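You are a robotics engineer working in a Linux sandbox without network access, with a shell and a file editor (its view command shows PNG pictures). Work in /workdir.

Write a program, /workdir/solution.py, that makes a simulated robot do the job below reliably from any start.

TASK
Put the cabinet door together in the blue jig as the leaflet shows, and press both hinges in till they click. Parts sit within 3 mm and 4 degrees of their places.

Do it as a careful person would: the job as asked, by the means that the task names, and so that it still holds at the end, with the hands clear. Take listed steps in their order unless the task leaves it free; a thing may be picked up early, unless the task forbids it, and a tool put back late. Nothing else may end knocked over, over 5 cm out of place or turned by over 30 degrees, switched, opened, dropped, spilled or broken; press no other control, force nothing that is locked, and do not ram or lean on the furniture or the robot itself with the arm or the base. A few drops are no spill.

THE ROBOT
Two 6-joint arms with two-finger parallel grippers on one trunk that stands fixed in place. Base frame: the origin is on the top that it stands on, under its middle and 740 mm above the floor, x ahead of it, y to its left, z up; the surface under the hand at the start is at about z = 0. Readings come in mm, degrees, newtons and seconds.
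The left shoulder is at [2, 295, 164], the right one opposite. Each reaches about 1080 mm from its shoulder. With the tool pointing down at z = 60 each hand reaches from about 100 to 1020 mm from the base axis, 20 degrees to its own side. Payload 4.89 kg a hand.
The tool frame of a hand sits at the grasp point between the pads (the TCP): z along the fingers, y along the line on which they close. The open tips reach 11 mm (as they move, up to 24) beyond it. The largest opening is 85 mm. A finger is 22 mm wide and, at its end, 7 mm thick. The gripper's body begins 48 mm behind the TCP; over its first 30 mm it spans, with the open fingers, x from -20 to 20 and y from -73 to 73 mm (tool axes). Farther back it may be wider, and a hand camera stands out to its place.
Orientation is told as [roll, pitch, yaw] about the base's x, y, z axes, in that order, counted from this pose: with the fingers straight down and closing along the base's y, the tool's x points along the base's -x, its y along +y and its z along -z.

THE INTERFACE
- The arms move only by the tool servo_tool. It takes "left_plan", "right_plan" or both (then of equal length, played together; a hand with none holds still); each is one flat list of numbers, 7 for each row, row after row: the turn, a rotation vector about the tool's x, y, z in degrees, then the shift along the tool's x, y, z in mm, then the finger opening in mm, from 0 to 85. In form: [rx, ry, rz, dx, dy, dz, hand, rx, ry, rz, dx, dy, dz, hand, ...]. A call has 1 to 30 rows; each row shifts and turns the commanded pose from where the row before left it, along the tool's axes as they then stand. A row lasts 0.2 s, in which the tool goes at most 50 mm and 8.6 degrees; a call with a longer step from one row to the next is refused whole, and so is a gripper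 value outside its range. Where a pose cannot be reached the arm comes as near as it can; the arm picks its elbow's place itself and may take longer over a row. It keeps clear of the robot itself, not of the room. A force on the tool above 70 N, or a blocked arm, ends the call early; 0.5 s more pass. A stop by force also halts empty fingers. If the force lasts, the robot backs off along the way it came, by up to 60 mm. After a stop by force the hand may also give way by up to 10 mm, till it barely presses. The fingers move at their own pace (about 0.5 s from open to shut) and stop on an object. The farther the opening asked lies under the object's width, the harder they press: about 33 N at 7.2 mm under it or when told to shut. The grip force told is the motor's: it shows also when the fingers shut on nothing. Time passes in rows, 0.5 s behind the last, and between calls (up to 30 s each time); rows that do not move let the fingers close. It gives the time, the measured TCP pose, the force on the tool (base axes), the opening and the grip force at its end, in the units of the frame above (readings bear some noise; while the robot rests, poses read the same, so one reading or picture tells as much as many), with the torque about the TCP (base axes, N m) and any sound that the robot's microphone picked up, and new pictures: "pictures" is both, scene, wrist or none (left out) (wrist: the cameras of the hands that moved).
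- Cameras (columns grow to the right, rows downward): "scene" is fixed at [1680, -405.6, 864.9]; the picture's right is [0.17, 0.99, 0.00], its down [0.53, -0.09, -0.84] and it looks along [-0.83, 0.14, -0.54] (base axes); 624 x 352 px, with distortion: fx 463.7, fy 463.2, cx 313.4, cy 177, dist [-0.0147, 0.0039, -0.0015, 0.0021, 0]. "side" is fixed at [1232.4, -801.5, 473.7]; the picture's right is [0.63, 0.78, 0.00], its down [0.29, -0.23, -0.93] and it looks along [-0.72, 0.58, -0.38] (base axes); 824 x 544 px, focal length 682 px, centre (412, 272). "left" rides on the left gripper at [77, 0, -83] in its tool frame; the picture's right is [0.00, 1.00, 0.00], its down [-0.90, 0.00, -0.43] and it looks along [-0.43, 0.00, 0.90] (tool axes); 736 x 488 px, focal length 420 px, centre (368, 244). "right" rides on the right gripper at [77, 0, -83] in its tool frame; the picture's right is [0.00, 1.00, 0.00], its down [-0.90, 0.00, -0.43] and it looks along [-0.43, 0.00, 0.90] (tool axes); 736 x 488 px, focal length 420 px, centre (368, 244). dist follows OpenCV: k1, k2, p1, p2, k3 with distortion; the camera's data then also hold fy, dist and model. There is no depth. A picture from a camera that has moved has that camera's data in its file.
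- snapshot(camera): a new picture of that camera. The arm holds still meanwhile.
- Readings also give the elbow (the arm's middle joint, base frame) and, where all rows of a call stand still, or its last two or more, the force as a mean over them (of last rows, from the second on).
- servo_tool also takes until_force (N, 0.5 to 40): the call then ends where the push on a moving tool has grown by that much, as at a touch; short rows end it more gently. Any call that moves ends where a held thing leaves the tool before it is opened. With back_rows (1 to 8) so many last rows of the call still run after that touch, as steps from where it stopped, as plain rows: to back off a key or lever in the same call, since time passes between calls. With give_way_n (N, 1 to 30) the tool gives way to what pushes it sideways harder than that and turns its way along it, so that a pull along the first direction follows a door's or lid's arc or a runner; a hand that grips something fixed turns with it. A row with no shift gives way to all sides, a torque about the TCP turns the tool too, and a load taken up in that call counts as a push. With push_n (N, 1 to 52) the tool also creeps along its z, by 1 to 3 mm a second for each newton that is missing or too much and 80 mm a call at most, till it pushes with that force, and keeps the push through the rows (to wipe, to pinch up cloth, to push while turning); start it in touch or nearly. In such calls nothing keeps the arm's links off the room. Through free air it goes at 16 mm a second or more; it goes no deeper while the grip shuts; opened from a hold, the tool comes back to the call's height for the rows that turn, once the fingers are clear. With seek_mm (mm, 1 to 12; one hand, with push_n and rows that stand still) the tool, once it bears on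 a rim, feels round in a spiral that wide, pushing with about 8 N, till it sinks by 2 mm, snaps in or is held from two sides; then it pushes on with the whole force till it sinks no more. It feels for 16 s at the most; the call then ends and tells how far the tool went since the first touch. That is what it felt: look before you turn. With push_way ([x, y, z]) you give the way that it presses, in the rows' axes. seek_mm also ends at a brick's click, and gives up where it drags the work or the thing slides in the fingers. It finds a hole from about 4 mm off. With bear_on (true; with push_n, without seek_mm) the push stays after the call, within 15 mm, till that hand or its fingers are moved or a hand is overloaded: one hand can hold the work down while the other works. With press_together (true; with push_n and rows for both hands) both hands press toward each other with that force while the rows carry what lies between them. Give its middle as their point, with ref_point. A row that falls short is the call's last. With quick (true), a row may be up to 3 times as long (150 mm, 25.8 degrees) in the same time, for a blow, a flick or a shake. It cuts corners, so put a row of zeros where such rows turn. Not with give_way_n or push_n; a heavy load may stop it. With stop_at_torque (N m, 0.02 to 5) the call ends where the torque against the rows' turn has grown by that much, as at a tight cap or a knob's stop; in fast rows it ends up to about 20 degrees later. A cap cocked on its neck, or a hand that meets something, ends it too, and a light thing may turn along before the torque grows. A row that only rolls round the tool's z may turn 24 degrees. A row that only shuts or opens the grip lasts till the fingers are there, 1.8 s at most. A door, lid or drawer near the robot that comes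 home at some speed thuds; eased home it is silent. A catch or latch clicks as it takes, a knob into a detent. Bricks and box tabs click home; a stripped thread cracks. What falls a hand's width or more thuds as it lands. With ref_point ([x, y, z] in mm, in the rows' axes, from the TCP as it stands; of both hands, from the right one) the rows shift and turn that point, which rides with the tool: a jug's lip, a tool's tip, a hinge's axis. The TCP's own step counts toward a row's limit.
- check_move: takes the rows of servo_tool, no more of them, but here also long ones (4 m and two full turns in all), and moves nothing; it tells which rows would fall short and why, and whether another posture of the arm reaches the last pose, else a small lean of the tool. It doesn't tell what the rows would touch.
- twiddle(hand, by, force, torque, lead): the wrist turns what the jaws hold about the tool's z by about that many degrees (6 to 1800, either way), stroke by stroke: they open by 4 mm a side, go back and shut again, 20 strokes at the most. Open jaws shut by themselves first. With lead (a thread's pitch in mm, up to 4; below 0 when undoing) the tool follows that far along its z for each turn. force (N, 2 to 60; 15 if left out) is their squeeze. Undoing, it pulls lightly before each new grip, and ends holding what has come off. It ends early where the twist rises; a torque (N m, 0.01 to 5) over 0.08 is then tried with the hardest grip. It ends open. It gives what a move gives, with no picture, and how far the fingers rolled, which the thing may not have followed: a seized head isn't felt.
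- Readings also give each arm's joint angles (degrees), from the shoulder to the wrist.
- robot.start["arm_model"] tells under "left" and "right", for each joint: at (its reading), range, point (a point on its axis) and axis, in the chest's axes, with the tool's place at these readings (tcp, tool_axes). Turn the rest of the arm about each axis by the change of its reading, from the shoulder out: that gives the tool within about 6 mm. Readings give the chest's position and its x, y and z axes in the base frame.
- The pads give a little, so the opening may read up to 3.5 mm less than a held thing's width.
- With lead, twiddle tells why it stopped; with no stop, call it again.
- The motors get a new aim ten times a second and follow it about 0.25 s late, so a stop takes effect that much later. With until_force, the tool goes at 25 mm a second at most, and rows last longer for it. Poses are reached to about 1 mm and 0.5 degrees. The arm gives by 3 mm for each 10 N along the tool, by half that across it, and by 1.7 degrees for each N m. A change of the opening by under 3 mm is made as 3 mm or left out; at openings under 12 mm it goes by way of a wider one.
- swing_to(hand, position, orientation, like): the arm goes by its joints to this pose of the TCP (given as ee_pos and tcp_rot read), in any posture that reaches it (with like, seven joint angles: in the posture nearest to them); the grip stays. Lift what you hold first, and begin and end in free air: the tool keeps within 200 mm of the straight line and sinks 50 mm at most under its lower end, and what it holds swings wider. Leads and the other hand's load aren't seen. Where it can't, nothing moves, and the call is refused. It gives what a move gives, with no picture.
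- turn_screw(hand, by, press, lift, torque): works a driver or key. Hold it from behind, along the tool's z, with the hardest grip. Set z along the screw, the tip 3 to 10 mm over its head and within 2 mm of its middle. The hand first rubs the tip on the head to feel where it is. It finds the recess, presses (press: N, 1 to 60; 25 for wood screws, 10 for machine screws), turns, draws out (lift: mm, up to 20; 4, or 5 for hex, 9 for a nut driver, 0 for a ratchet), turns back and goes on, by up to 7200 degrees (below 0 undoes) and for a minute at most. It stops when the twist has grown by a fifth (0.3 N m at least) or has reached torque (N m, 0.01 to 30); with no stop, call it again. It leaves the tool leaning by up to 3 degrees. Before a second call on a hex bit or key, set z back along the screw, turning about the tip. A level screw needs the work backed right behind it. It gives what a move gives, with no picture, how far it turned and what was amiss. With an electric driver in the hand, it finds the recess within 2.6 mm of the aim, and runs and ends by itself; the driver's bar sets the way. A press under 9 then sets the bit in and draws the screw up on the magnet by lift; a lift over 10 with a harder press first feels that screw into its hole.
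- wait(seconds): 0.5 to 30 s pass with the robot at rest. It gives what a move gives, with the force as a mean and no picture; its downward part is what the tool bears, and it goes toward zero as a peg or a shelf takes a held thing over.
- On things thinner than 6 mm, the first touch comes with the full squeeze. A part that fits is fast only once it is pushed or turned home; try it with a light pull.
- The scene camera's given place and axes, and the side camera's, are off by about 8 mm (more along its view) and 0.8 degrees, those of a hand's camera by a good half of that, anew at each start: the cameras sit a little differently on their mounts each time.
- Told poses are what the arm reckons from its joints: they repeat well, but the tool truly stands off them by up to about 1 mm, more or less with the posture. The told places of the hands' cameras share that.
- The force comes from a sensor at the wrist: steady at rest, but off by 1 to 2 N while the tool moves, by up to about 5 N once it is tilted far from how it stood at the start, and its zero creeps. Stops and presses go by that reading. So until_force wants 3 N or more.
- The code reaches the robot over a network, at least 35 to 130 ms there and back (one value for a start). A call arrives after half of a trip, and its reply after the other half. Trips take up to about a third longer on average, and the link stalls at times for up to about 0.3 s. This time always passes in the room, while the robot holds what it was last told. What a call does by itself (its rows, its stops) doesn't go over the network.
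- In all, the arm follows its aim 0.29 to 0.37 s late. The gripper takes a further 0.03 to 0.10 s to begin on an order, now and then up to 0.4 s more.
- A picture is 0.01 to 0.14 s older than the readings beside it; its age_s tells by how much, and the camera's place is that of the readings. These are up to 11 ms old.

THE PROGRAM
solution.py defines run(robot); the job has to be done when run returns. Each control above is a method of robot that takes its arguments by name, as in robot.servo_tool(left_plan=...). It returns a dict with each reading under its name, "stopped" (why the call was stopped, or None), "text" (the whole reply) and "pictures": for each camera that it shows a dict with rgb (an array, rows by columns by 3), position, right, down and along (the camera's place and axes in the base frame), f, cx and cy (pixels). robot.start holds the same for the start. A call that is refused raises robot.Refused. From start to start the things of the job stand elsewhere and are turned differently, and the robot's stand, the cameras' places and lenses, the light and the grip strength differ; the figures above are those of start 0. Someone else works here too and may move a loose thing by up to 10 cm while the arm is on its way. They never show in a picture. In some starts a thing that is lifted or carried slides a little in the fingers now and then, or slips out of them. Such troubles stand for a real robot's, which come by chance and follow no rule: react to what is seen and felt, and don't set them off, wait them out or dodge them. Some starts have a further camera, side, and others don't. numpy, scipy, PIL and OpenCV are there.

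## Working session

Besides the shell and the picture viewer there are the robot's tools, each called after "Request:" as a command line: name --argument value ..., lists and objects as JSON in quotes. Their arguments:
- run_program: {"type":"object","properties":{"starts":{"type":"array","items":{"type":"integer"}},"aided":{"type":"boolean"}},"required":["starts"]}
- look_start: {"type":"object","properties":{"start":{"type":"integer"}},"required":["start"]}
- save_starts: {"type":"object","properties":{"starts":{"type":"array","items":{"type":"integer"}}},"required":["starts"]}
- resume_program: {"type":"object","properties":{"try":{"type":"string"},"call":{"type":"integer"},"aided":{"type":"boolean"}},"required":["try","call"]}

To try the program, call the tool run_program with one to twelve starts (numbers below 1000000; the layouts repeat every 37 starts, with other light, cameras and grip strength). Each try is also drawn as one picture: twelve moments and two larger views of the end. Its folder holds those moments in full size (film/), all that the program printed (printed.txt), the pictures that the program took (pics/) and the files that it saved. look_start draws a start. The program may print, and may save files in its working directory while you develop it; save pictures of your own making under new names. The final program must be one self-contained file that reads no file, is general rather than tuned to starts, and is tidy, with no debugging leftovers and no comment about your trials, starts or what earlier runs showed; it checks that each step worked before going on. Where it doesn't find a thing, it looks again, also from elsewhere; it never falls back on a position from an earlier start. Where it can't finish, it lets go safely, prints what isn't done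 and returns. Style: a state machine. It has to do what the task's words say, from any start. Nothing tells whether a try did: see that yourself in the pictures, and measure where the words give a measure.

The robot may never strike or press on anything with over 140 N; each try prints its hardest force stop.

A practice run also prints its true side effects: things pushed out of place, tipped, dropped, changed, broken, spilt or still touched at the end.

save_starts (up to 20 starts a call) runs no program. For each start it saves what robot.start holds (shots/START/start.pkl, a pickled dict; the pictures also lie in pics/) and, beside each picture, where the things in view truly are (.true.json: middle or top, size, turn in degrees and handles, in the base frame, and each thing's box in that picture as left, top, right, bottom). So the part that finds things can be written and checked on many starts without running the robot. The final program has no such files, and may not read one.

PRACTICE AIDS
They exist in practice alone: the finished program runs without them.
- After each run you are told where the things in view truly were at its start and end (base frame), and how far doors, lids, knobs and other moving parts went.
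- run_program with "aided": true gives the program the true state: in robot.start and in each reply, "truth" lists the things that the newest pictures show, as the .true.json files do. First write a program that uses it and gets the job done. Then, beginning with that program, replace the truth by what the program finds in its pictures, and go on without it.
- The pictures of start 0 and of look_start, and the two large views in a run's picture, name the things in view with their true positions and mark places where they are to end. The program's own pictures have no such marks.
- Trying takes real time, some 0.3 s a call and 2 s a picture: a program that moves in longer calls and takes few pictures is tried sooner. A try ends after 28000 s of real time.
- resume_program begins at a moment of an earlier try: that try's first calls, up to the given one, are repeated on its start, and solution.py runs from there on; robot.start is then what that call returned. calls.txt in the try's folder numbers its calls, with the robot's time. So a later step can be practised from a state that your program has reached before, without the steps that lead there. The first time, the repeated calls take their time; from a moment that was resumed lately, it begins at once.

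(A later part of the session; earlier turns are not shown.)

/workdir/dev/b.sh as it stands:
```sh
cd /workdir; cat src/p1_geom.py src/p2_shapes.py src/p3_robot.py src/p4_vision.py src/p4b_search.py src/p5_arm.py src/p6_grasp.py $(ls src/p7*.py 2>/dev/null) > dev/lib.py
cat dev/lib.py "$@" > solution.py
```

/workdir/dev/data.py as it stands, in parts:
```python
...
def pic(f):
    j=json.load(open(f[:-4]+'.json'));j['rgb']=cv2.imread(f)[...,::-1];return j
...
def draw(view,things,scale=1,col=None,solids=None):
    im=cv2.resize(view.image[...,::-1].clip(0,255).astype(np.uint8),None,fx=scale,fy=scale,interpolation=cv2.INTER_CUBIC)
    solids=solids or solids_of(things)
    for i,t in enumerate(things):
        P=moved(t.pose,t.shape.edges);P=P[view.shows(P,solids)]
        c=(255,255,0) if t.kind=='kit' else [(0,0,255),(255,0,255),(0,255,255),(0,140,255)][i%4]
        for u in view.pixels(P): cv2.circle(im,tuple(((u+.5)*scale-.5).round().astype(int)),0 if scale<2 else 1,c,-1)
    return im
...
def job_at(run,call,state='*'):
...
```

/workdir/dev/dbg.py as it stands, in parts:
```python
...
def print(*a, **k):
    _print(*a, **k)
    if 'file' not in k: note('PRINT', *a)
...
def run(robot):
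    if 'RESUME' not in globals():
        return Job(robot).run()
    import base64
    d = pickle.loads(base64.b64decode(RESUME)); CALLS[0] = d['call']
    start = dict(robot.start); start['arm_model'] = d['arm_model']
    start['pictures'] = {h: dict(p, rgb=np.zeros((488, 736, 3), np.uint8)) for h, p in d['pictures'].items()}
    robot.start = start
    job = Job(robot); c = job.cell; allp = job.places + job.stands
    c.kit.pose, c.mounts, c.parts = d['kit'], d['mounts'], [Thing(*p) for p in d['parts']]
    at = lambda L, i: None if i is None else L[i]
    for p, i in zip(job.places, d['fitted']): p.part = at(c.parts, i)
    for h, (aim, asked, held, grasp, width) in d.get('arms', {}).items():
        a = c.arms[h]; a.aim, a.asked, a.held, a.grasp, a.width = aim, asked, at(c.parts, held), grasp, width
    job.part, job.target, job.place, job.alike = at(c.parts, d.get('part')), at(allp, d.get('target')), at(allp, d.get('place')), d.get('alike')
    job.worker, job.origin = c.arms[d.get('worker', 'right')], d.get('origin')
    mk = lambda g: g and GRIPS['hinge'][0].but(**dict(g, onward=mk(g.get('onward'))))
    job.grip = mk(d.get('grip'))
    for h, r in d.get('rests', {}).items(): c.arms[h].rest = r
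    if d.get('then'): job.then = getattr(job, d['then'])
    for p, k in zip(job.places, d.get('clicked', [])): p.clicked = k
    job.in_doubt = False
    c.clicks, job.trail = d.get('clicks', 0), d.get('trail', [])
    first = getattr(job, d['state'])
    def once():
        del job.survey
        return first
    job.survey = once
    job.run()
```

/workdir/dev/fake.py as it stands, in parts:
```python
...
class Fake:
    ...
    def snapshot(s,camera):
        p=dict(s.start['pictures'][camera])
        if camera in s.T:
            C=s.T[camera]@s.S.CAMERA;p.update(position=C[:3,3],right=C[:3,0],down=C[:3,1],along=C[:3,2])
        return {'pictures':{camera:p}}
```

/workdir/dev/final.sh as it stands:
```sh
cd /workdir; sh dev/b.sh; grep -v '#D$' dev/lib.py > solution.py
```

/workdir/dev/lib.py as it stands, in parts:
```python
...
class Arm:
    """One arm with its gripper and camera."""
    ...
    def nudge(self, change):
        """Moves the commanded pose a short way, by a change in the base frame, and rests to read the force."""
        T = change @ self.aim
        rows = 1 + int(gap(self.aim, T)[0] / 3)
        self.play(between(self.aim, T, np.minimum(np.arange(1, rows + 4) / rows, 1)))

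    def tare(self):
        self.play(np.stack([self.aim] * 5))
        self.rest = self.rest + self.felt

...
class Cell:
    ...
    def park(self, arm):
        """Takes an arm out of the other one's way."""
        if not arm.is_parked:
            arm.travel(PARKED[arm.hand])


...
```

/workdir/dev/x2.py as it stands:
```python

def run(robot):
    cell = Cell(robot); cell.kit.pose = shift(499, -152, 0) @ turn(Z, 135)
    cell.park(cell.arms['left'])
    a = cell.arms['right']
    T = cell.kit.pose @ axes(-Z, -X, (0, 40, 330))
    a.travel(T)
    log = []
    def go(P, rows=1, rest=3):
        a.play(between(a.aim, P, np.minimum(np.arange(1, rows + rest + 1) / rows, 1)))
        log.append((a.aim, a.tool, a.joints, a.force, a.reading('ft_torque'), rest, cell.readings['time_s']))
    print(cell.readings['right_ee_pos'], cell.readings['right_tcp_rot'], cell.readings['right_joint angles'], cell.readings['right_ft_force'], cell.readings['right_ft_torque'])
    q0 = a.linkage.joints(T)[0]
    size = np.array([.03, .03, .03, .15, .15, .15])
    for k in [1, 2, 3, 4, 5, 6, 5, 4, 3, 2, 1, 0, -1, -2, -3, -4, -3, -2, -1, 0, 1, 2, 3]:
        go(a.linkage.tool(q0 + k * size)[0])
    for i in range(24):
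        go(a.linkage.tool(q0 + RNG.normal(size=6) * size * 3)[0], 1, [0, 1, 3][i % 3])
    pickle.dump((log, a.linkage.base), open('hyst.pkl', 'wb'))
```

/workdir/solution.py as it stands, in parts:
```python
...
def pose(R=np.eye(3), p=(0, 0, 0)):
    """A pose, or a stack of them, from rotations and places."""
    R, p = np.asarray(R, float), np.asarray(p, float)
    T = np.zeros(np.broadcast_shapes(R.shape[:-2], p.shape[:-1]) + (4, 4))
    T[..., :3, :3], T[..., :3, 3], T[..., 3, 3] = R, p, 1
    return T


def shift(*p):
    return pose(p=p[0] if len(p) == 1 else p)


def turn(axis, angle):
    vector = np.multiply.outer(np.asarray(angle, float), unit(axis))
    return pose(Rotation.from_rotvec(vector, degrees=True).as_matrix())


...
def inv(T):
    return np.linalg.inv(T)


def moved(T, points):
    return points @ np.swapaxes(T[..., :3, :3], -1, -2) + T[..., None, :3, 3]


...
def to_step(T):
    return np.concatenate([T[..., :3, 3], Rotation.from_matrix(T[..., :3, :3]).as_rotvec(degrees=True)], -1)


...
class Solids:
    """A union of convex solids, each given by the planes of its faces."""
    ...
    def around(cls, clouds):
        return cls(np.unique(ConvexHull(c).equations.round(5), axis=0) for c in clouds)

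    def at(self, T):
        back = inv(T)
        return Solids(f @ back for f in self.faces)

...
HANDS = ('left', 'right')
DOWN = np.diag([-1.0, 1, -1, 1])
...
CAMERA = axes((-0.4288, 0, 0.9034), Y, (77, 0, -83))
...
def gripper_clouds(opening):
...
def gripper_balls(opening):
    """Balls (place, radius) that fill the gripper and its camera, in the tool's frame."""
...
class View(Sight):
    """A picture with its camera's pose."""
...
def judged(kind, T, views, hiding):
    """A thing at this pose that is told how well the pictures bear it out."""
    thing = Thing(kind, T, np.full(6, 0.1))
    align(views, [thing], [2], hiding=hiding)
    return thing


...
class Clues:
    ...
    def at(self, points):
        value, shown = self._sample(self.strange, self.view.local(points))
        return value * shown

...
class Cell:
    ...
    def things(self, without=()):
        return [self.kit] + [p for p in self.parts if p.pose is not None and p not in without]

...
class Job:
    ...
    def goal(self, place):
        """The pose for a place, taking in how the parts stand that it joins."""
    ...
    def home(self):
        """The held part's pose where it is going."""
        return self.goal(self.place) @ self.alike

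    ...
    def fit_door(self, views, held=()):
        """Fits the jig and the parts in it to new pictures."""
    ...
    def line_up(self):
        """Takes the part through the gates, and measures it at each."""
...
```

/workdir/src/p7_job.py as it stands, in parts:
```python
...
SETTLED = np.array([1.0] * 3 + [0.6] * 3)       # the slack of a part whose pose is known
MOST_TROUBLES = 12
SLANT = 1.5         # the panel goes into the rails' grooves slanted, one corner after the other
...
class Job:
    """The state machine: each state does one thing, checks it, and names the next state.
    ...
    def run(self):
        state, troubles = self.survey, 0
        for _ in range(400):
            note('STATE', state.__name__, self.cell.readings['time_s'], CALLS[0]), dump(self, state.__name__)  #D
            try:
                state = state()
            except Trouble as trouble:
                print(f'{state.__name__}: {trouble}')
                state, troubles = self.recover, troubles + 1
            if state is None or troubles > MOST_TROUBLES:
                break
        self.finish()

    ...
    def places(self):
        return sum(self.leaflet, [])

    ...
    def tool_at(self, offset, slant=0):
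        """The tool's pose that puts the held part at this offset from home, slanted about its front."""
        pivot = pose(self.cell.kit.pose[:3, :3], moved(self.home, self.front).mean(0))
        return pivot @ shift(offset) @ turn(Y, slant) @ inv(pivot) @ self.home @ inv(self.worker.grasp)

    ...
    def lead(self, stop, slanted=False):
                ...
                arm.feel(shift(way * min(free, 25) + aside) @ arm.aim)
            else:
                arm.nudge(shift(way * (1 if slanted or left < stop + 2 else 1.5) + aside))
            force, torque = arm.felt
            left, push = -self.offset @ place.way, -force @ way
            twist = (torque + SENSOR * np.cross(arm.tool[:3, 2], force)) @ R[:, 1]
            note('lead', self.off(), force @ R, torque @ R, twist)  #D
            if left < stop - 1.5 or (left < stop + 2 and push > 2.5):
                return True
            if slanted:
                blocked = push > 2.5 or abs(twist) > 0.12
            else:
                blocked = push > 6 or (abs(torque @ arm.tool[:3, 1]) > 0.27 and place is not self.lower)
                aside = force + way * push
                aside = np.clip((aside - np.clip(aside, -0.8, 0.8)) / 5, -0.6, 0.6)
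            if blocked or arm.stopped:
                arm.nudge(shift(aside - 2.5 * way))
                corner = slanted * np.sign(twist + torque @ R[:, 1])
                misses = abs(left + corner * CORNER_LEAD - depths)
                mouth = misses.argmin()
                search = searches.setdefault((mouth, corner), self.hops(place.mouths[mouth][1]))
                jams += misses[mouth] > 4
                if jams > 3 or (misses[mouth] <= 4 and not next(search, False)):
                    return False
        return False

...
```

View /tmp/a.png

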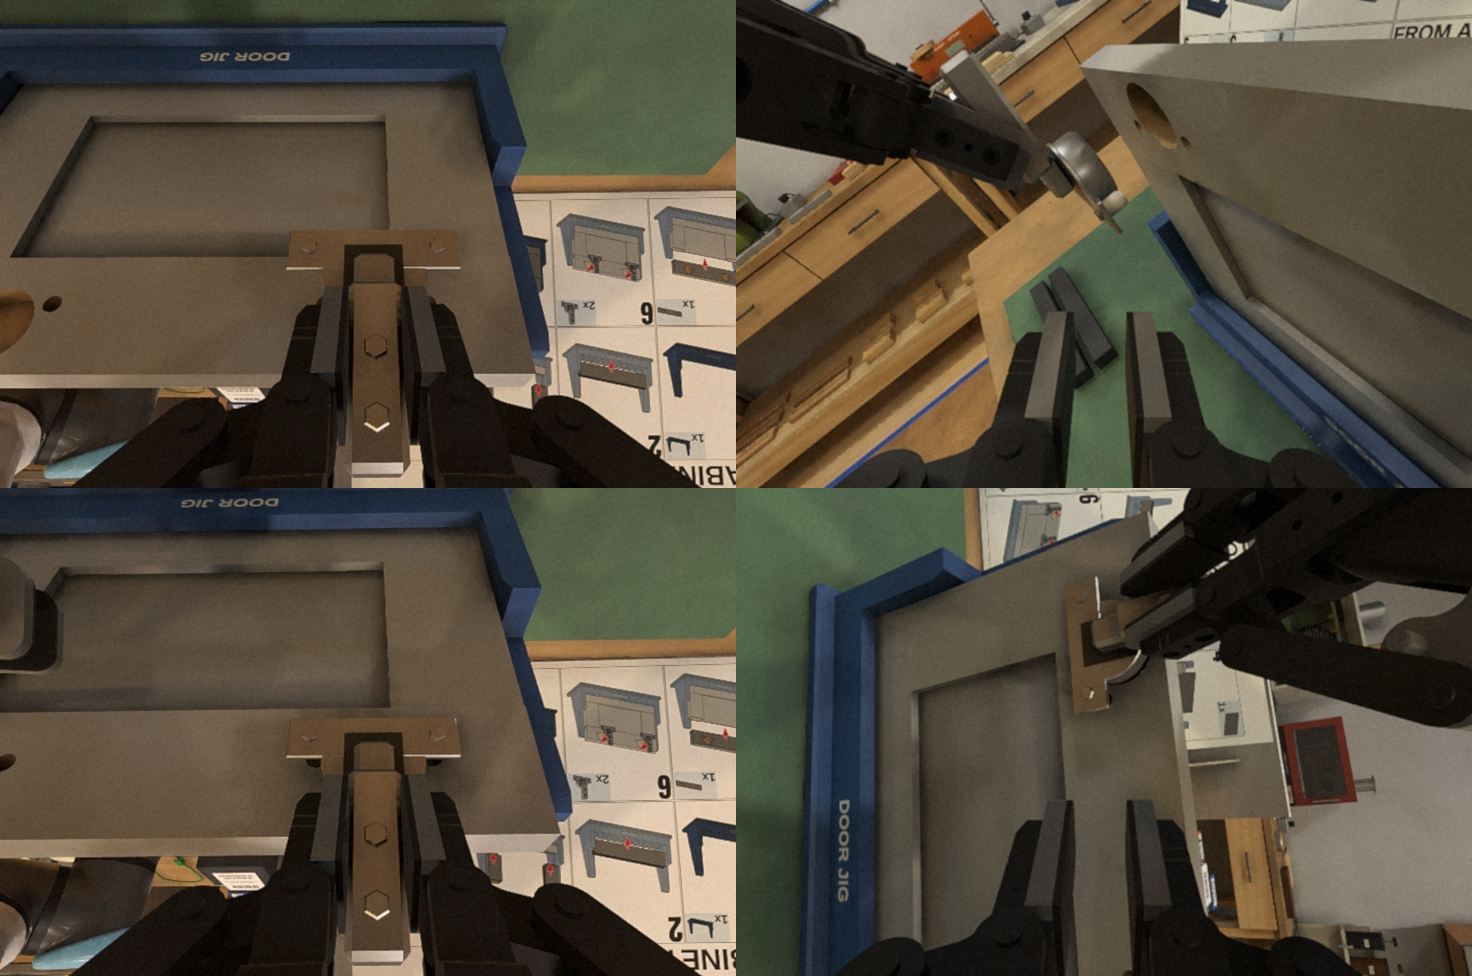

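```bash
cd /workdir; cat dev/data.py; sed -n 1,230p src/p4b_search.py | grep -n -A32 -E "^def (likeliest|slid_poses)"; cat runs/034_start32/pics/657_left.json; ls shots/32
```

```text
import re,sys,glob,json,pickle,time,os;sys.path.insert(0,'/workdir');sys.path.insert(0,'/workdir/dev')
import numpy as np,cv2
np.set_printoptions(precision=2,suppress=True,linewidth=170)
import lib as S
from lib import *
from lay import things
from mont import mont
STARTS=[0,1,2,4,5,8,13,16,19,23,25,26]
def pic(f):
    j=json.load(open(f[:-4]+'.json'));j['rgb']=cv2.imread(f)[...,::-1];return j
def survey(s):
    d=sorted(glob.glob(f'/workdir/runs/00[78]_start{s}'))[0]
    kit,rec=pickle.load(open(d+'/survey.pkl','rb'))
    fs=[f for f in sorted(glob.glob(d+'/pics/*.png')) if '/000_' not in f]
    fingers=Solids.around(gripper_clouds(85)).at(inv(CAMERA))
    return kit,[View(pic(f),c,np.eye(4),fingers,b) for f,(c,t,b) in zip(fs,rec)]
def truth(s):
    os.chdir('/workdir');T=things(s)
    b=[t for t in T if t['name']=='door panel'][0]
    K=shift(b['centre'][0],b['centre'][1],0)@turn(Z,135)@shift(-295,-40,0)
    return K,T
def draw(view,things,scale=1,col=None,solids=None):
    im=cv2.resize(view.image[...,::-1].clip(0,255).astype(np.uint8),None,fx=scale,fy=scale,interpolation=cv2.INTER_CUBIC)
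    solids=solids or solids_of(things)
    for i,t in enumerate(things):
        P=moved(t.pose,t.shape.edges);P=P[view.shows(P,solids)]
        c=(255,255,0) if t.kind=='kit' else [(0,0,255),(255,0,255),(0,255,255),(0,140,255)][i%4]
        for u in view.pixels(P): cv2.circle(im,tuple(((u+.5)*scale-.5).round().astype(int)),0 if scale<2 else 1,c,-1)
    return im
def calibrated(s):
    K0,V=survey(s);K,P,mounts,vp=pickle.load(open('/workdir/dev/cal.pkl','rb'))[s]
    for v,(p,w) in zip(V,vp):
        v.pose,v.wobble=p,w;v.fingers=Solids.around(gripper_clouds(85)).at(inv(CAMERA@mounts[v.camera]))
    return V,Thing('kit',K),[Thing('bored stile',P[0]),Thing('panel',P[1])],mounts
def load_shot(f,which=0):
    """views, things, part of a dumped shot"""
    d=os.path.dirname(f);V,T,P=pickle.load(open(f,'rb'));js={g:json.load(open(g[:-4]+'.json')) for g in sorted(glob.glob(d+'/pics/*.png'))}
    out=[];own=[int(os.path.basename(g).split('_')[0]) for c,told,*_ in V for m in [[g for g,j in js.items() if g.endswith(c+'.png') and np.linalg.norm(np.array(j['position'])-told[:3,3])<.12]] if len(m)==1 for g in m];guess=np.median(own)+.6 if own else 1e9
    for c,told,p,w,fi,b in V:
        m=[g for g,j in js.items() if g.endswith(c+'.png') and np.linalg.norm(np.array(j['position'])-told[:3,3])<.12]
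        m=sorted(m,key=lambda g:abs(int(os.path.basename(g).split('_')[0])-guess))
        v=View(pic(m[0]),c,np.eye(4),fi and Solids(fi),b);v.pose,v.wobble=p,w;v.files=m;out.append(v)
    return out,[Thing(*t) for t in T],P and Thing(*P)
import builtins
def note(*a):
    print(*[('%.2f' % x if isinstance(x, (float, np.floating)) else x) for x in a], flush=True)
S.note=note;S.shot=lambda *a:0;S.tell=lambda *a:0
from fake import Fake
def job_from(s,things):
    """a job on the kinematic fake with these things known"""
    j=Job(Fake(s,S));c=j.cell;c.kit.pose=things[0].pose;c.parts=list(things[1:]);c.park(j.watcher)
    for pl in j.places:
        for p in c.parts:
            if p.kind==pl.kind and np.linalg.norm((inv(c.kit.pose)@p.pose)[:3,3]-pl.pose[:3,3])<6: pl.part=p
    return j
def job_at(run,call,state='*'):
    import re
    d=pickle.load(open(sorted(glob.glob(f'/workdir/runs/{run}/s{call:03d}_{state}.pkl'),key=os.path.getmtime)[-1],'rb'))
    n=int(re.search(r'start(\d+)',run)[1])%37
    job=Job(Fake(n if n<27 else 0,S));c=job.cell;allp=job.places+job.stands
    c.kit.pose,c.mounts,c.parts=d['kit'],d['mounts'],[Thing(*p) for p in d['parts']]
    at=lambda L,i:None if i is None else L[i]
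    for p,i in zip(job.places,d['fitted']): p.part=at(c.parts,i)
    for h,(aim,asked,held,grasp,width) in d['arms'].items():
        a=c.arms[h];c.robot.T[h]=aim;a.aim,a.asked=aim,(width if held is not None else asked);a.play(aim[None])
        a.held,a.grasp,a.width=at(c.parts,held),grasp,width
    job.part,job.target,job.place,job.alike=at(c.parts,d.get('part')),at(allp,d.get('target')),at(allp,d.get('place')),d.get('alike')
    job.worker,job.origin=c.arms[d['worker']],d.get('origin')
    mk=lambda g:g and GRIPS['hinge'][0].but(**dict(g,onward=mk(g.get('onward'))))
    job.grip=mk(d.get('grip'))
    if d.get('then'): job.then=getattr(job,d['then'])
    for p,k in zip(job.places,d.get('clicked',[])): p.clicked=k
    job.in_doubt=False
    return job
213:def likeliest(part, poses, views, hiding):
214-    """Of the part's fits that begin at these poses, the pose that the pictures bear out best."""
215-    rivals = [Thing(part.kind, T, part.slack) for T in poses]
216-    for rival in rivals:
217-        align(views, [rival], [5, 4, 3, 3, 2, 2], hiding=hiding)
218-    return max(rivals, key=lambda rival: rival.evidence - 1.5 * gap(rival.pose, part.pose)[0]).pose
219-
220-
221:def slid_poses(part, tool, views, kit, known):
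222-    """The likeliest poses of a held part that may have slid and turned between the fingers."""
223-    clues = [Clues(view, kit, known, part.middle) for view in views]
224-    pads, closing = tool @ shift(0, 0, 8), abs(tool[:3, 1] @ part.pose[:3, :3]) > 0.7
225-    steps = RNG.normal(size=(4000, 6)) * [10, 0, 10, 0, 14, 0]
226-    lever = np.degrees(2.5 / np.linalg.norm(np.ptp(part.shape.corners, axis=0)))
227-    poses = climb(pads @ from_step(steps) @ inv(pads) @ part.pose,
228-                  lambda poses, spread: sum(clue.merit(part.shape, poses, 0.8 * spread.max(), 120) for clue in clues),
229-                  [s * np.r_[~closing, closing * min(lever, 1)] for s in (3, 1.5, 0.7)], [60, 30, 16])
230-    return distinct(poses, 4)
{"position": [794.3, -151.6, 298.1], "right": [-0.3663, -0.2469, 0.8972], "down": [-0.7744, 0.6154, -0.1467], "along": [-0.5159, -0.7485, -0.4166], "f": 420.2, "cx": 368.0, "cy": 244.0, "age_s": 0.093}ls: cannot access 'shots/32': No such file or directory
```

```bash
cd /workdir; sh dev/b.sh; cp dev/final_034.py solution.py; ls runs/035_start32/s*line_up.pkl; cat > dev/t32.py <<'EOF'
from data import *
f=sorted(glob.glob('/workdir/runs/035_start32/s*line_up.pkl'),key=os.path.getmtime)[-2]
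job=job_at('035_start32',int(os.path.basename(f)[1:].split('_')[0]),'line_up');c=job.cell
print(f,job.part.kind,[p.kind for p in job.fitted])
P='/workdir/runs/034_start32/pics/'
def tool(n):
    p=pic(P+n+'.png');return View(p,'x').told@inv(CAMERA)
def view(n,mate):
    hand=n.split('_')[1];other=HANDS[hand=='left'];op={'left':30,'right':16}
    fingers=Solids.around(gripper_clouds(op[hand])).at(inv(CAMERA@c.mounts[hand]))
    T=tool(mate);hb=gripper_balls(op[other])
    balls=np.c_[moved(T,hb[:,:3]),hb[:,3]]
    return View(pic(P+n+'.png'),hand,c.mounts[hand],fingers,balls)
place=[p for p in job.hinges if np.linalg.norm(job.goal(p)[:2,3]-(718,-338))<30][0]
job.place=place;part=job.part;job.alike=np.eye(4)
for own,others,off in (('645_right',['649_left'],-45),('653_right',['654_left','657_left'],-15.5)):
    V=[view(own,others[-1])]+[view(o,own) for o in others]
    print(own,to_step(inv(DOWN)@V[0].told@inv(CAMERA)))
    for ang,dz in itertools.product((-6,-3,0,3,6),(0,-3)):
        part.pose=shift(c.kit.pose[:3,:3]@[0,off,dz])@job.home@shift(30,0,8)@turn(Y,ang)@shift(-30,0,-8)
        part.slack=np.array([6,6,6,2,2,2.0]);part.slack[1::3]=1.5,5
        job.fit_door(V,[part]);job.fit_door(V,[part])
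        b=judged('hinge',part.pose,V,c.things([part]));s=judged('hinge',part.pose,V[1:],c.things([part]))
        print(ang,dz,job.off(),'sup %.2f %d ev %.1f  side %.2f'%(b.support,b.seen,b.evidence,s.support))
    part.pose=shift(c.kit.pose[:3,:3]@[0,off,0])@job.home
    job.fit_door(V,[part])
    cv2.imwrite('/tmp/%s.png'%own,np.hstack([draw(v,c.things(),1) for v in V]))
EOF
cd dev; OMP_NUM_THREADS=1 python3 t32.py
```

```text
runs/035_start32/s042_line_up.pkl
runs/035_start32/s113_line_up.pkl
runs/035_start32/s198_line_up.pkl
runs/035_start32/s246_line_up.pkl
runs/035_start32/s296_line_up.pkl
runs/035_start32/s382_line_up.pkl
runs/035_start32/s566_line_up.pkl
runs/035_start32/s800_line_up.pkl
/workdir/runs/035_start32/s566_line_up.pkl hinge ['plain stile', 'rail', 'rail', 'panel', 'bored stile']
645_right [-762.03 -290.08 -264.72   35.28  -14.05  131.13]
-6 0 [  1.68 -42.3    1.25   5.09  -1.34  -1.8 ] sup 0.47 355 ev -45.2  side 0.55
-6 -3 [  1.65 -42.97  -0.36   2.84  -1.38  -1.5 ] sup 0.58 368 ev -6.9  side 0.58
-3 0 [  1.55 -44.48   0.7    1.13  -1.27  -1.53] sup 0.64 363 ev 13.0  side 0.64
-3 -3 [  1.79 -42.96  -0.34   2.72  -1.49  -1.69] sup 0.58 369 ev -8.3  side 0.57
0 0 [  1.63 -44.48   0.71   1.1   -1.31  -1.64] sup 0.65 362 ev 16.4  side 0.65
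0 -3 [  1.85 -43.49  -2.4    2.15  -0.97  -2.74] sup 0.44 371 ev -59.4  side 0.58
3 0 [  1.92 -43.83   0.01  -0.31  -1.39  -2.1 ] sup 0.67 369 ev 24.4  side 0.58
3 -3 [  0.37 -48.08  -4.    -3.66  -0.6   -0.09] sup 0.36 378 ev -90.9  side 0.42
6 0 [  0.03 -48.64  -0.99  -4.59  -0.83   1.  ] sup 0.35 380 ev -93.4  side 0.40
6 -3 [  0.32 -48.23  -4.22  -5.32  -0.55  -0.01] sup 0.30 390 ev -117.1  side 0.30
653_right [-741.88 -311.92 -265.05   34.83  -14.18  131.79]
-6 0 [  0.24 -12.64   0.15   3.38   0.03   0.14] sup 0.53 593 ev -43.3  side 0.50
-6 -3 [  0.52 -12.61  -0.66   3.67   0.25  -0.68] sup 0.60 607 ev -2.4  side 0.54
-3 0 [  0.6  -14.51   0.21  -0.41   0.02  -0.62] sup 0.81 582 ev 124.7  side 0.78
-3 -3 [  0.63 -14.5    0.24   0.76   0.02  -0.51] sup 0.75 583 ev 87.3  side 0.70
0 0 [  0.61 -14.52   0.22  -0.43   0.02  -0.68] sup 0.81 583 ev 121.2  side 0.77
0 -3 [  0.87 -16.09  -2.89  -0.4    0.08  -1.1 ] sup 0.44 605 ev -99.2  side 0.36
3 0 [  0.73 -14.62   0.27  -0.48   0.06  -0.93] sup 0.82 579 ev 126.7  side 0.79
3 -3 [  0.87 -16.01  -3.24  -1.71   0.06  -1.05] sup 0.44 608 ev -98.8  side 0.37
6 0 [  1.26 -17.37  -1.65  -5.08   0.14  -2.22] sup 0.47 583 ev -75.7  side 0.42
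6 -3 [  0.8  -17.53  -5.76  -4.86   0.    -1.16] sup 0.38 617 ev -133.0  side 0.36
```

```bash
cd /workdir; ls runs/039_start32/pics; python3 - <<'EOF'
import cv2,glob,numpy as np
P='/workdir/runs/'
fs=[P+'034_start32/pics/645_right.png',P+'034_start32/pics/653_right.png',sorted(glob.glob(P+'039_start32/pics/*right.png'))[-1]]
ims=[cv2.resize(cv2.imread(f)[200:488,270:480],None,fx=2.2,fy=2.2,interpolation=cv2.INTER_CUBIC) for f in fs]
cv2.imwrite('/tmp/a.png',np.hstack(ims))
EOF
```

```text
662_left.json
662_left.png
665_left.json
665_left.png
668_left.json
668_left.png
670_right.json
670_right.png
```

View /tmp/a.png

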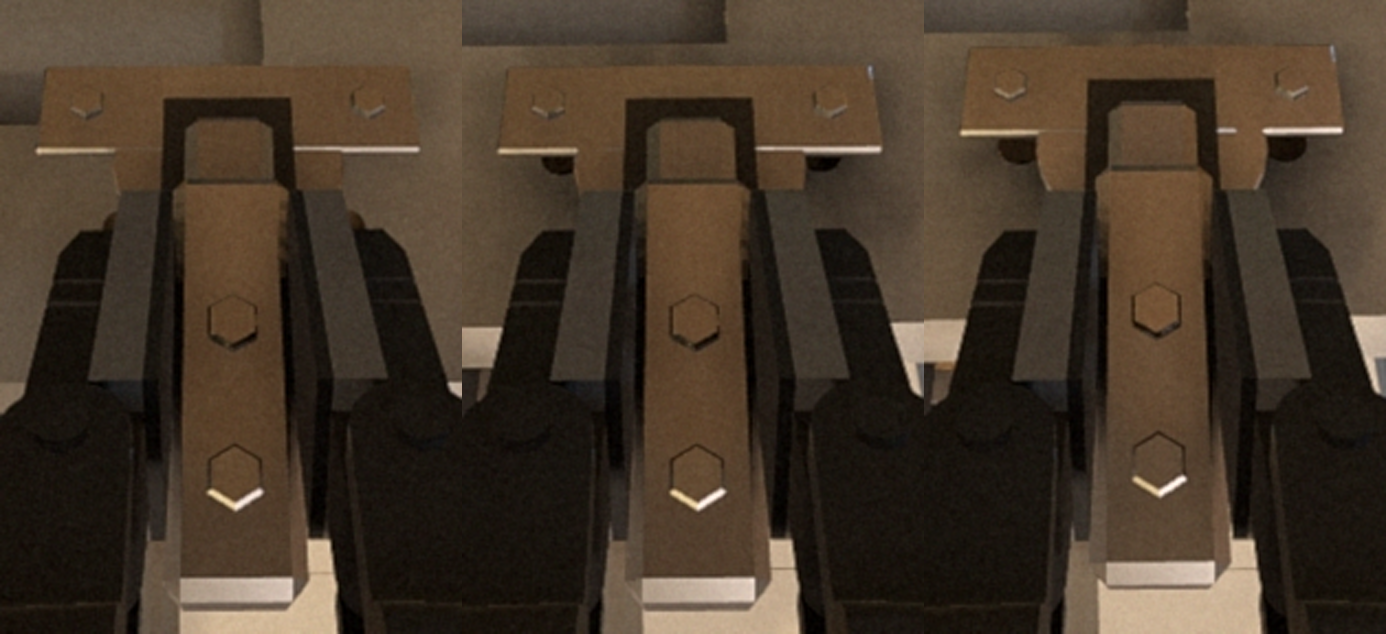

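```bash
cd /workdir; cat dev/ed.py; python3 - <<'EOF'
p='/workdir/src/p7_job.py';s=open(p).read()
old="""                arm.nudge(shift(aside - 2.5 * way))
                corner = slanted"""
new="""                arm.nudge(shift(aside - 2.5 * way))
                if place in self.hinges and self.setbacks < 2:
                    return False        # it may have slid in the fingers, and wouldn't stay in if it went in askew
                corner = slanted"""
assert s.count(old)==1;s=s.replace(old,new)
assert s.count('MOST_TROUBLES = 12')==1;s=s.replace('MOST_TROUBLES = 12','MOST_TROUBLES = 20')
assert s.count('for _ in range(400):\n            note')==1;s=s.replace('for _ in range(400):\n            note','for _ in range(600):\n            note')
open(p,'w').write(s)
EOF
sh dev/b.sh; cat > dev/t33.py <<'EOF'
exec(open('t32.py').read().split('for own,others,off')[0])
import base64
V=[view('653_right','657_left')]+[view(o,'653_right') for o in ('654_left','657_left')]
part.pose=shift(c.kit.pose[:3,:3]@[0,-15.5,0])@job.home;part.slack=np.array([6,1.5,6,2,5,2.0])
job.fit_door(V,[part]);job.fit_door(V,[part]);print(job.off())
d=pickle.load(open(f,'rb'))
T=tool('653_right');grasp=inv(T)@part.pose
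job.worker=c.arms['right'];job.worker.grasp=grasp
ix=c.parts.index(part)
for p in c.parts:
    if p.kind=='hinge' and p is not part: p.pose=None
d.update(state='insert',call=603,parts=[(p.kind,p.pose) for p in c.parts],worker='right',part=ix,target=job.places.index(place),place=job.places.index(place),alike=np.eye(4),
  arms={'right':(job.tool_at(place.hover),0.0,ix,grasp,16.0),'left':(tool('657_left'),30.0,None,None,None)},trail=[job.tool_at(g) for g in place.gates],rests={})
d['grip']['axis']=1
st=pickle.load(open('/workdir/shots/0/start.pkl','rb'))
d['arm_model']=st['arm_model'];d['pictures']={h:{k:pic(P+'657_left.png' if h=='left' else P+'653_right.png')[k] for k in('f','cx','cy')} for h in('left','right')}
open('x2.py','w').write('''
_insert = Job.insert
def insert(self):
    if not hasattr(self, 'once'):
        self.once = 1; self.worker.aim = self.worker.tool; self.worker.tare()
    return _insert(self)
Job.insert = insert
Job.survey = lambda self: None
_choose = Job.choose
def choose(self):
    self.setbacks = 0; self.cell.park(self.watcher)
    return self.press if any(p.part and not p.clicked for p in self.hinges) else None
Job.choose = choose
RESUME = %r
'''%base64.b64encode(pickle.dumps(d)).decode())
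EOF
cd dev; OMP_NUM_THREADS=1 python3 t33.py; cd ..; sh dev/b.sh dev/dbg.py dev/x2.py
```

```text
def sub(f,a,b):
    f='/workdir/'+f
    s=open(f).read(); assert s.count(a)==1,(f,a,s.count(a)); open(f,'w').write(s.replace(a,b))
J='src/p7_job.py'
def between(f,a,b,new):
    s=open('/workdir/'+f).read(); assert s.count(a)==1 and s.count(b)>=1,(a,b,s.count(a),s.count(b))
    i=s.index(a); j=s.index(b,i); open('/workdir/'+f,'w').write(s[:i]+new+s[j:])
/workdir/runs/035_start32/s566_line_up.pkl hinge ['plain stile', 'rail', 'rail', 'panel', 'bored stile']
[  0.65 -14.55   0.24  -0.43   0.04  -0.75]
```

Request:
resume_program --try "034_start32" --call 603

```text
start 32: the program ran to its end; ended at 1590 s after 43 calls; force stops 0; side effects: none; picture: runs/040_start32/film.png
truly, at the start (base frame, mm): plain stile middle [734.0, -240.0, 41.0], turned -44.0 degrees; tenoned rail middle [904.0, -363.0, 36.0], turned -36.0 degrees; tenoned rail middle [843.0, -461.0, 22.0], turned 24.0 degrees; door panel middle [438.0, -78.0, 74.0], turned 135.0 degrees; bored stile middle [763.0, -170.0, 41.0], turned -45.0 degrees; press-in hinge middle [655.0, 16.0, 12.0], turned 46.0 degrees; press-in hinge middle [344.0, -115.0, 23.0], turned -53.0 degrees; door jig middle [626.0, -307.0, 119.0], turned 135.0 degrees; carton leaflet middle [438.0, -757.0, 133.0], turned -45.0 degrees; door leaflet middle [665.0, -655.0, 133.0], turned 136.0 degrees
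truly, at the end (base frame, mm): plain stile middle [647.0, -287.0, 53.0], turned -45.0 degrees; tenoned rail middle [733.0, -372.0, 134.0], turned 135.0 degrees; tenoned rail middle [561.0, -200.0, 134.0], turned -45.0 degrees; door panel middle [647.0, -286.0, 132.0], turned -45.0 degrees; bored stile middle [648.0, -287.0, 215.0], turned -45.0 degrees; press-in hinge middle [717.0, -338.0, 244.0], turned -45.0 degrees; press-in hinge middle [344.0, -115.0, 23.0], turned -53.0 degrees; door jig middle [626.0, -307.0, 119.0], turned 135.0 degrees
Not done: a hinge is not in its place.
```

```bash
cd /workdir; cp dev/final_034.py solution.py; cut -c1-190 runs/040_start32/log.txt
```

```text
STATE once 1503.50 603
STATE insert 1503.50 603
steered [  0.36 -16.    -0.42   0.18   0.08  -0.24]
lead [  0.28 -14.51  -0.62   0.18   0.08  -0.24] [ 0.42 -0.    0.1 ] [0.01 0.06 0.03] 0.01
lead [  0.28 -12.96  -0.82   0.18   0.08  -0.24] [ 0.07 -0.07 -0.1 ] [0.02 0.01 0.  ] -0.00
lead [  0.5  -11.47  -0.92   0.18   0.08  -0.24] [-0.42 -0.28  0.2 ] [ 0.03 -0.06 -0.02] -0.01
lead [ 0.   -9.28 -0.41  0.18  0.08 -0.24] [ 0.21 -0.07 -0.6 ] [0.06 0.03 0.01] 0.00
lead [-0.14 -7.87 -0.61  0.18  0.08 -0.24] [ 0.21 -0.07 -0.3 ] [0.05 0.02 0.01] -0.00
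lead [-0.07 -6.81 -0.71  0.18  0.08 -0.24] [ 0.28 -0.42  0.3 ] [0.05 0.01 0.01] -0.03
lead [ 0.14 -5.32 -0.91  0.18  0.08 -0.24] [ 0.28 -0.85  0.7 ] [ 0.1  -0.03 -0.  ] -0.06
lead [ 0.14 -3.76 -0.81  0.18  0.08 -0.24] [-0.07 -0.5   1.1 ] [ 0.07 -0.   -0.  ] 0.01
lead [ 0.11 -2.56 -0.71  0.18  0.17 -0.19] [-0.21 -0.5   0.8 ] [ 0.09 -0.02 -0.01] 0.00
lead [ 0.04 -2.09 -0.64 -0.02  0.17 -0.19] [-0.28 -2.83  0.5 ] [-0.08  0.06  0.04] 0.09
STATE release 1531.10 621
released [ 0.11 -1.67 -0.71  0.26  0.21 -0.1 ] 0.82
STATE choose 1547.20 628
STATE press 1547.20 628
squeeze 23.90 0.1 [ 0.1 -0.2 -0.2] 0
squeeze 22.10 6.6 [1.4 1.3 0.2] 0
   # 640 ['heard: snap'] {'heard': 'snap'}
squeeze 21.20 37.7 [ 0.7 -0.4  1.1] 1
squeeze 21.20 36.7 [ 0.  -0.4  1.2] 1
STATE choose 1586.90 645
PRINT Not done: a hinge is not in its place.
```

```bash
cd /workdir; cat >> dev/x2.py <<'EOF'
_run = run
def run(robot):
    print([(t['centre'], t['tilt']) for t in robot.start.get('truth', []) if 'hinge' in t['name']], robot.start['right_ee_pos'], robot.start['right_tcp_rot'])
    _run(robot)
_tare = Arm.tare
def tare(self):
    _tare(self)
    r = self.cell.robot.snapshot(camera=self.hand)
    print('tare', [(t['centre'], t['tilt']) for t in r.get('truth', []) if 'hinge' in t['name']], r['right_ee_pos'], r['right_tcp_rot'])
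Arm.tare = tare
EOF
sh dev/b.sh dev/dbg.py dev/x2.py
```

```text
(no output)
```

Request:
resume_program --try "034_start32" --call 603 --aided true

```text
start 32: the program crashed; ended at 1505 s after 2 calls; force stops 0; side effects: door hinge1 is still touched; picture: runs/041_start32/film.png
truly, at the start (base frame, mm): plain stile middle [734.0, -240.0, 41.0], turned -44.0 degrees; tenoned rail middle [904.0, -363.0, 36.0], turned -36.0 degrees; tenoned rail middle [843.0, -461.0, 22.0], turned 24.0 degrees; door panel middle [438.0, -78.0, 74.0], turned 135.0 degrees; bored stile middle [763.0, -170.0, 41.0], turned -45.0 degrees; press-in hinge middle [655.0, 16.0, 12.0], turned 46.0 degrees; press-in hinge middle [344.0, -115.0, 23.0], turned -53.0 degrees; door jig middle [626.0, -307.0, 119.0], turned 135.0 degrees; carton leaflet middle [438.0, -757.0, 133.0], turned -45.0 degrees; door leaflet middle [665.0, -655.0, 133.0], turned 136.0 degrees
truly, at the end (base frame, mm): plain stile middle [647.0, -287.0, 53.0], turned -45.0 degrees; tenoned rail middle [733.0, -372.0, 134.0], turned 135.0 degrees; tenoned rail middle [561.0, -200.0, 134.0], turned -45.0 degrees; door panel middle [647.0, -286.0, 132.0], turned -45.0 degrees; bored stile middle [647.0, -287.0, 216.0], turned -45.0 degrees; press-in hinge middle [727.0, -327.0, 244.0], turned -45.0 degrees; press-in hinge middle [344.0, -115.0, 23.0], turned -53.0 degrees; door jig middle [626.0, -307.0, 119.0], turned 135.0 degrees; door kit board middle [675.0, -258.0, 17.0], turned 135.0 degrees; door leaflet middle [665.0, -655.0, 133.0], turned 136.0 degrees
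[([727.0, -327.0, 244.0], 90), ([344.0, -115.0, 23.0], 22)] [743.2, -310.5, 263.9] [0.0, -30.2, -135.0]
Traceback (most recent call last):
  File "solution.py", line 2432, in run
    _run(robot)
    ~~~~^^^^^^^
  File "solution.py", line 2414, in run
    job.run()
    ~~~~~~~^^
  File "solution.py", line 1620, in run
    state = state()
  File "solution.py", line 2419, in insert
    self.once = 1; self.worker.aim = self.worker.tool; self.worker.tare()
                                                       ~~~~~~~~~~~~~~~~^^
  File "solution.py", line 2437, in tare
    print('tare', [(t['centre'], t['tilt']) for t in r.get('truth', []) if 'hinge' in t['name']], r['right_ee_pos'], r['right_tcp_rot'])
                                                                                                  ~^^^^^^^^^^^^^^^^
KeyError: 'right_ee_pos'
```

```bash
cd /workdir; cp dev/final_034.py solution.py; cut -c1-190 runs/041_start32/log.txt
```

```text
PRINT [([727.0, -327.0, 244.0], 90), ([344.0, -115.0, 23.0], 22)] [743.2, -310.5, 263.9] [0.0, -30.2, -135.0]
STATE once 1503.50 603
STATE insert 1503.50 603
```

```bash
cd /workdir; python3 - <<'EOF'
p='/workdir/dev/x2.py';s=open(p).read()
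s=s[:s.index('_run = run')]
s=s.replace("self.once = 1;","self.once = 1; self.worker.grasp = self.worker.grasp @ shift(33, 0, 8) @ turn(Y, 3) @ shift(-30, 0, -8);")
open(p,'w').write(s)
EOF
sh dev/b.sh dev/dbg.py dev/x2.py
```

```text
(no output)
```

Request:
resume_program --try "034_start32" --call 603 --aided true

```text
start 32: the program ran to its end; ended at 1664 s after 81 calls; force stops 0; side effects: none; picture: runs/042_start32/film.png
truly, at the start (base frame, mm): plain stile middle [734.0, -240.0, 41.0], turned -44.0 degrees; tenoned rail middle [904.0, -363.0, 36.0], turned -36.0 degrees; tenoned rail middle [843.0, -461.0, 22.0], turned 24.0 degrees; door panel middle [438.0, -78.0, 74.0], turned 135.0 degrees; bored stile middle [763.0, -170.0, 41.0], turned -45.0 degrees; press-in hinge middle [655.0, 16.0, 12.0], turned 46.0 degrees; press-in hinge middle [344.0, -115.0, 23.0], turned -53.0 degrees; door jig middle [626.0, -307.0, 119.0], turned 135.0 degrees; carton leaflet middle [438.0, -757.0, 133.0], turned -45.0 degrees; door leaflet middle [665.0, -655.0, 133.0], turned 136.0 degrees
truly, at the end (base frame, mm): plain stile middle [647.0, -287.0, 53.0], turned -45.0 degrees; tenoned rail middle [733.0, -372.0, 134.0], turned 135.0 degrees; tenoned rail middle [561.0, -200.0, 134.0], turned -45.0 degrees; door panel middle [647.0, -286.0, 132.0], turned -45.0 degrees; bored stile middle [648.0, -287.0, 215.0], turned -45.0 degrees; press-in hinge middle [717.0, -338.0, 244.0], turned -45.0 degrees; press-in hinge middle [344.0, -115.0, 23.0], turned -53.0 degrees; door jig middle [626.0, -307.0, 119.0], turned 135.0 degrees
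Not done: a hinge is not in its place.
```

```bash
cd /workdir; cp dev/final_034.py solution.py; cut -c1-190 runs/042_start32/log.txt
```

```text
STATE once 1503.50 603
STATE insert 1503.50 603
steered [  0.08 -16.21  -0.12  -0.02  -0.07   0.25]
lead [ -0.63 -13.8   -0.22  -0.02  -0.07   0.25] [ 0.07 -0.21  0.1 ] [0.04 0.01 0.  ] 0.01
lead [ -0.27 -13.46  -0.05  -0.22  -0.07   0.25] [ 0.14 -2.83  1.3 ] [-0.07 -0.03 -0.03] -0.04
lead [ -0.39 -12.4    0.96  -0.22  -0.16   0.2 ] [ 0.57 -3.82  2.2 ] [-0.08 -0.06 -0.05] -0.13
lead [-0.45 -9.77  1.32  0.18  0.01  0.21] [-0.35 -0.36  3.  ] [ 0.16  0.03 -0.02] 0.07
lead [-0.16 -8.43  1.49 -0.02  0.01  0.31] [ 0.   -0.57  1.  ] [0.03 0.03 0.01] 0.03
lead [ 0.01 -7.23  1.49 -0.02 -0.07  0.25] [ 0.14 -0.42  0.9 ] [0.01 0.01 0.01] -0.00
lead [-0.23 -5.96  1.19 -0.02  0.01  0.31] [ 0.07 -0.5   0.6 ] [0.04 0.01 0.02] 0.01
lead [-0.1  -4.55  1.5  -0.32 -0.16  0.2 ] [ 1.13 -3.82  2.5 ] [-0.11  0.02  0.02] -0.11
lead [-0.24 -4.35  1.7  -0.62 -0.16  0.2 ] [ 1.06 -5.3   0.9 ] [-0.24  0.    0.02] -0.12
lead [-0.29 -3.72  1.84 -0.72  0.01  0.31] [ 0.21 -6.29  1.9 ] [-0.27  0.06  0.02] 0.03
again the hinge does not go home
STATE line_up 1536.80 624
weak
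jitter [-0.03  0.01 -0.04  0.02  0.02  0.  ]
measured [-2.47  0.05 -1.82  0.34 -2.71  0.2 ] sup 0.81 415 kit 0.74 [0.84 0.93 0.84 0.   0.93] [362 217  61   0 294]
gate [ -0.68 -16.34  -0.74  -0.19   0.29   0.07]
weak
jitter [ 0.   -0.    0.    0.    0.01  0.  ]
measured [ 0.13 -0.02  0.01 -0.4  -0.45 -0.21] sup 0.78 337 kit 0.82 [0.9  0.76 0.8  0.   0.83] [308 297  64   0 327]
gate [ -0.55 -16.63  -0.15  -0.04   0.13   0.08]
STATE insert 1577.60 641
steered [  0.51 -15.23  -0.41  -0.14   0.12   0.08]
lead [  0.29 -14.08  -0.65  -0.04   0.13   0.08] [ 0.21 -0.21 -0.1 ] [0.04 0.01 0.  ] -0.01
lead [  0.37 -12.68   0.09  -0.14   0.12   0.08] [ 0.21 -0.21 -0.5 ] [0.06 0.03 0.  ] 0.00
lead [  0.22 -10.28  -0.31  -0.14   0.12   0.08] [ 0.14 -0.57 -0.  ] [ 0.06  0.01 -0.01] -0.00
lead [ 0.08 -8.86 -0.61 -0.14  0.12  0.08] [ 0.14 -0.71  0.1 ] [ 0.08  0.01 -0.  ] -0.01
lead [ 0.15 -7.58 -0.14 -0.04  0.13  0.08] [ 0.14 -0.71 -0.3 ] [ 0.11  0.01 -0.02] -0.01
lead [ 0.22 -5.95 -0.24 -0.04  0.13  0.08] [-0.14 -0.42 -0.4 ] [ 0.08 -0.04 -0.02] -0.02
lead [ 0.44 -4.55 -0.51 -0.14  0.12  0.08] [ 0.28 -0.71 -0.2 ] [0.1  0.03 0.01] -0.01
lead [ 0.44 -2.99 -0.   -0.14  0.12  0.08] [-0.   -0.42 -0.2 ] [ 0.06 -0.01 -0.03] -0.01
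lead [-0.03 -2.57 -0.3  -0.14  0.04  0.03] [ 0.35 -0.78 -0.1 ] [ 0.1  -0.01 -0.03] -0.06
lead [ 0.15 -1.81  0.17 -0.34  0.12 -0.02] [ 0.49 -3.18 -0.5 ] [-0.02  0.02 -0.06] -0.04
STATE release 1603.50 658
released [ 0.34 -3.26 -0.48  0.48  0.17 -0.  ] 0.90
STATE choose 1619.60 665
STATE press 1619.60 665
squeeze 23.90 0.0 [ 0.   0.2 -0.1] 0
squeeze 22.10 6.8 [-0.3 -0.2  0. ] 0
   # 676 ['heard: snap'] {'heard': 'snap'}
squeeze 21.20 37.1 [-0.2 -0.2  0.9] 1
squeeze 21.20 36.8 [ 0.2 -0.3  0.7] 1
STATE choose 1657.50 681
PRINT Not done: a hinge is not in its place.
```

```bash
cd /workdir; python3 - <<'EOF'
import glob,re,numpy as np
R=[]
for f in sorted(glob.glob('/workdir/runs/0[23]*/log.txt')):
    L=open(f).read().split('\n')
    kind=None
    for i,l in enumerate(L):
        if l.startswith('choose'): kind=l.split()[1]
        if l.startswith('steered') and kind=='hinge':
            j=i+1;rows=[]
            while j<len(L) and not L[j].startswith('STATE'):
                if L[j].startswith('lead'): rows.append([float(x) for x in re.findall(r'-?\d+\.\d*',L[j])])
                j+=1
            rows=np.array(rows);e=rows[rows[:,1]<-3.5]
            R.append((-e[:,7].min(),np.hypot(*rows[-1,[0,2]]),rows[-1,1]))
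R=np.array(R);print(len(R));print(np.sort(R[:,0])[-12:]);print(np.sort(R[:,1])[-10:].round(2));print(np.sort(R[:,2])[:8])
EOF
```

```text
116
[1.28 1.34 1.34 1.41 1.49 1.56 1.63 1.63 1.7  1.7  1.84 5.8 ]
[0.71 0.72 0.73 0.75 0.76 0.91 0.92 0.96 0.96 1.03]
[-2.96 -2.51 -2.47 -2.36 -2.34 -2.31 -2.25 -2.19]
```

```bash
cd /workdir; python3 - <<'EOF'
p='/workdir/src/p7_job.py';s=open(p).read()
old="""                if place in self.hinges and self.setbacks < 2:
                    return False        # it may have slid in the fingers, and wouldn't stay in if it went in askew
"""
assert s.count(old)==1;s=s.replace(old,'')
old="""                return True
            if slanted:
"""
new="""                return True
            if push > 2.5 and place in self.hinges and self.setbacks < 2:
                return False        # it may have slid in the fingers, and wouldn't stay in if it went in askew
            if slanted:
"""
assert s.count(old)==1;s=s.replace(old,new)
open(p,'w').write(s)
EOF
sh dev/final.sh; diff solution.py dev/final_034.py; awk 'length>120' solution.py | wc -l; python3 -c "import ast;ast.parse(open('/workdir/solution.py').read())"; cp solution.py dev/final_043.py; cp -r src src_043
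```

```text
1568c1568
< MOST_TROUBLES = 20
---
> MOST_TROUBLES = 12
1616c1616
<         for _ in range(600):
---
>         for _ in range(400):
1879,1880d1878
<             if push > 2.5 and place in self.hinges and self.setbacks < 2:
<                 return False        # it may have slid in the fingers, and wouldn't stay in if it went in askew
0
```

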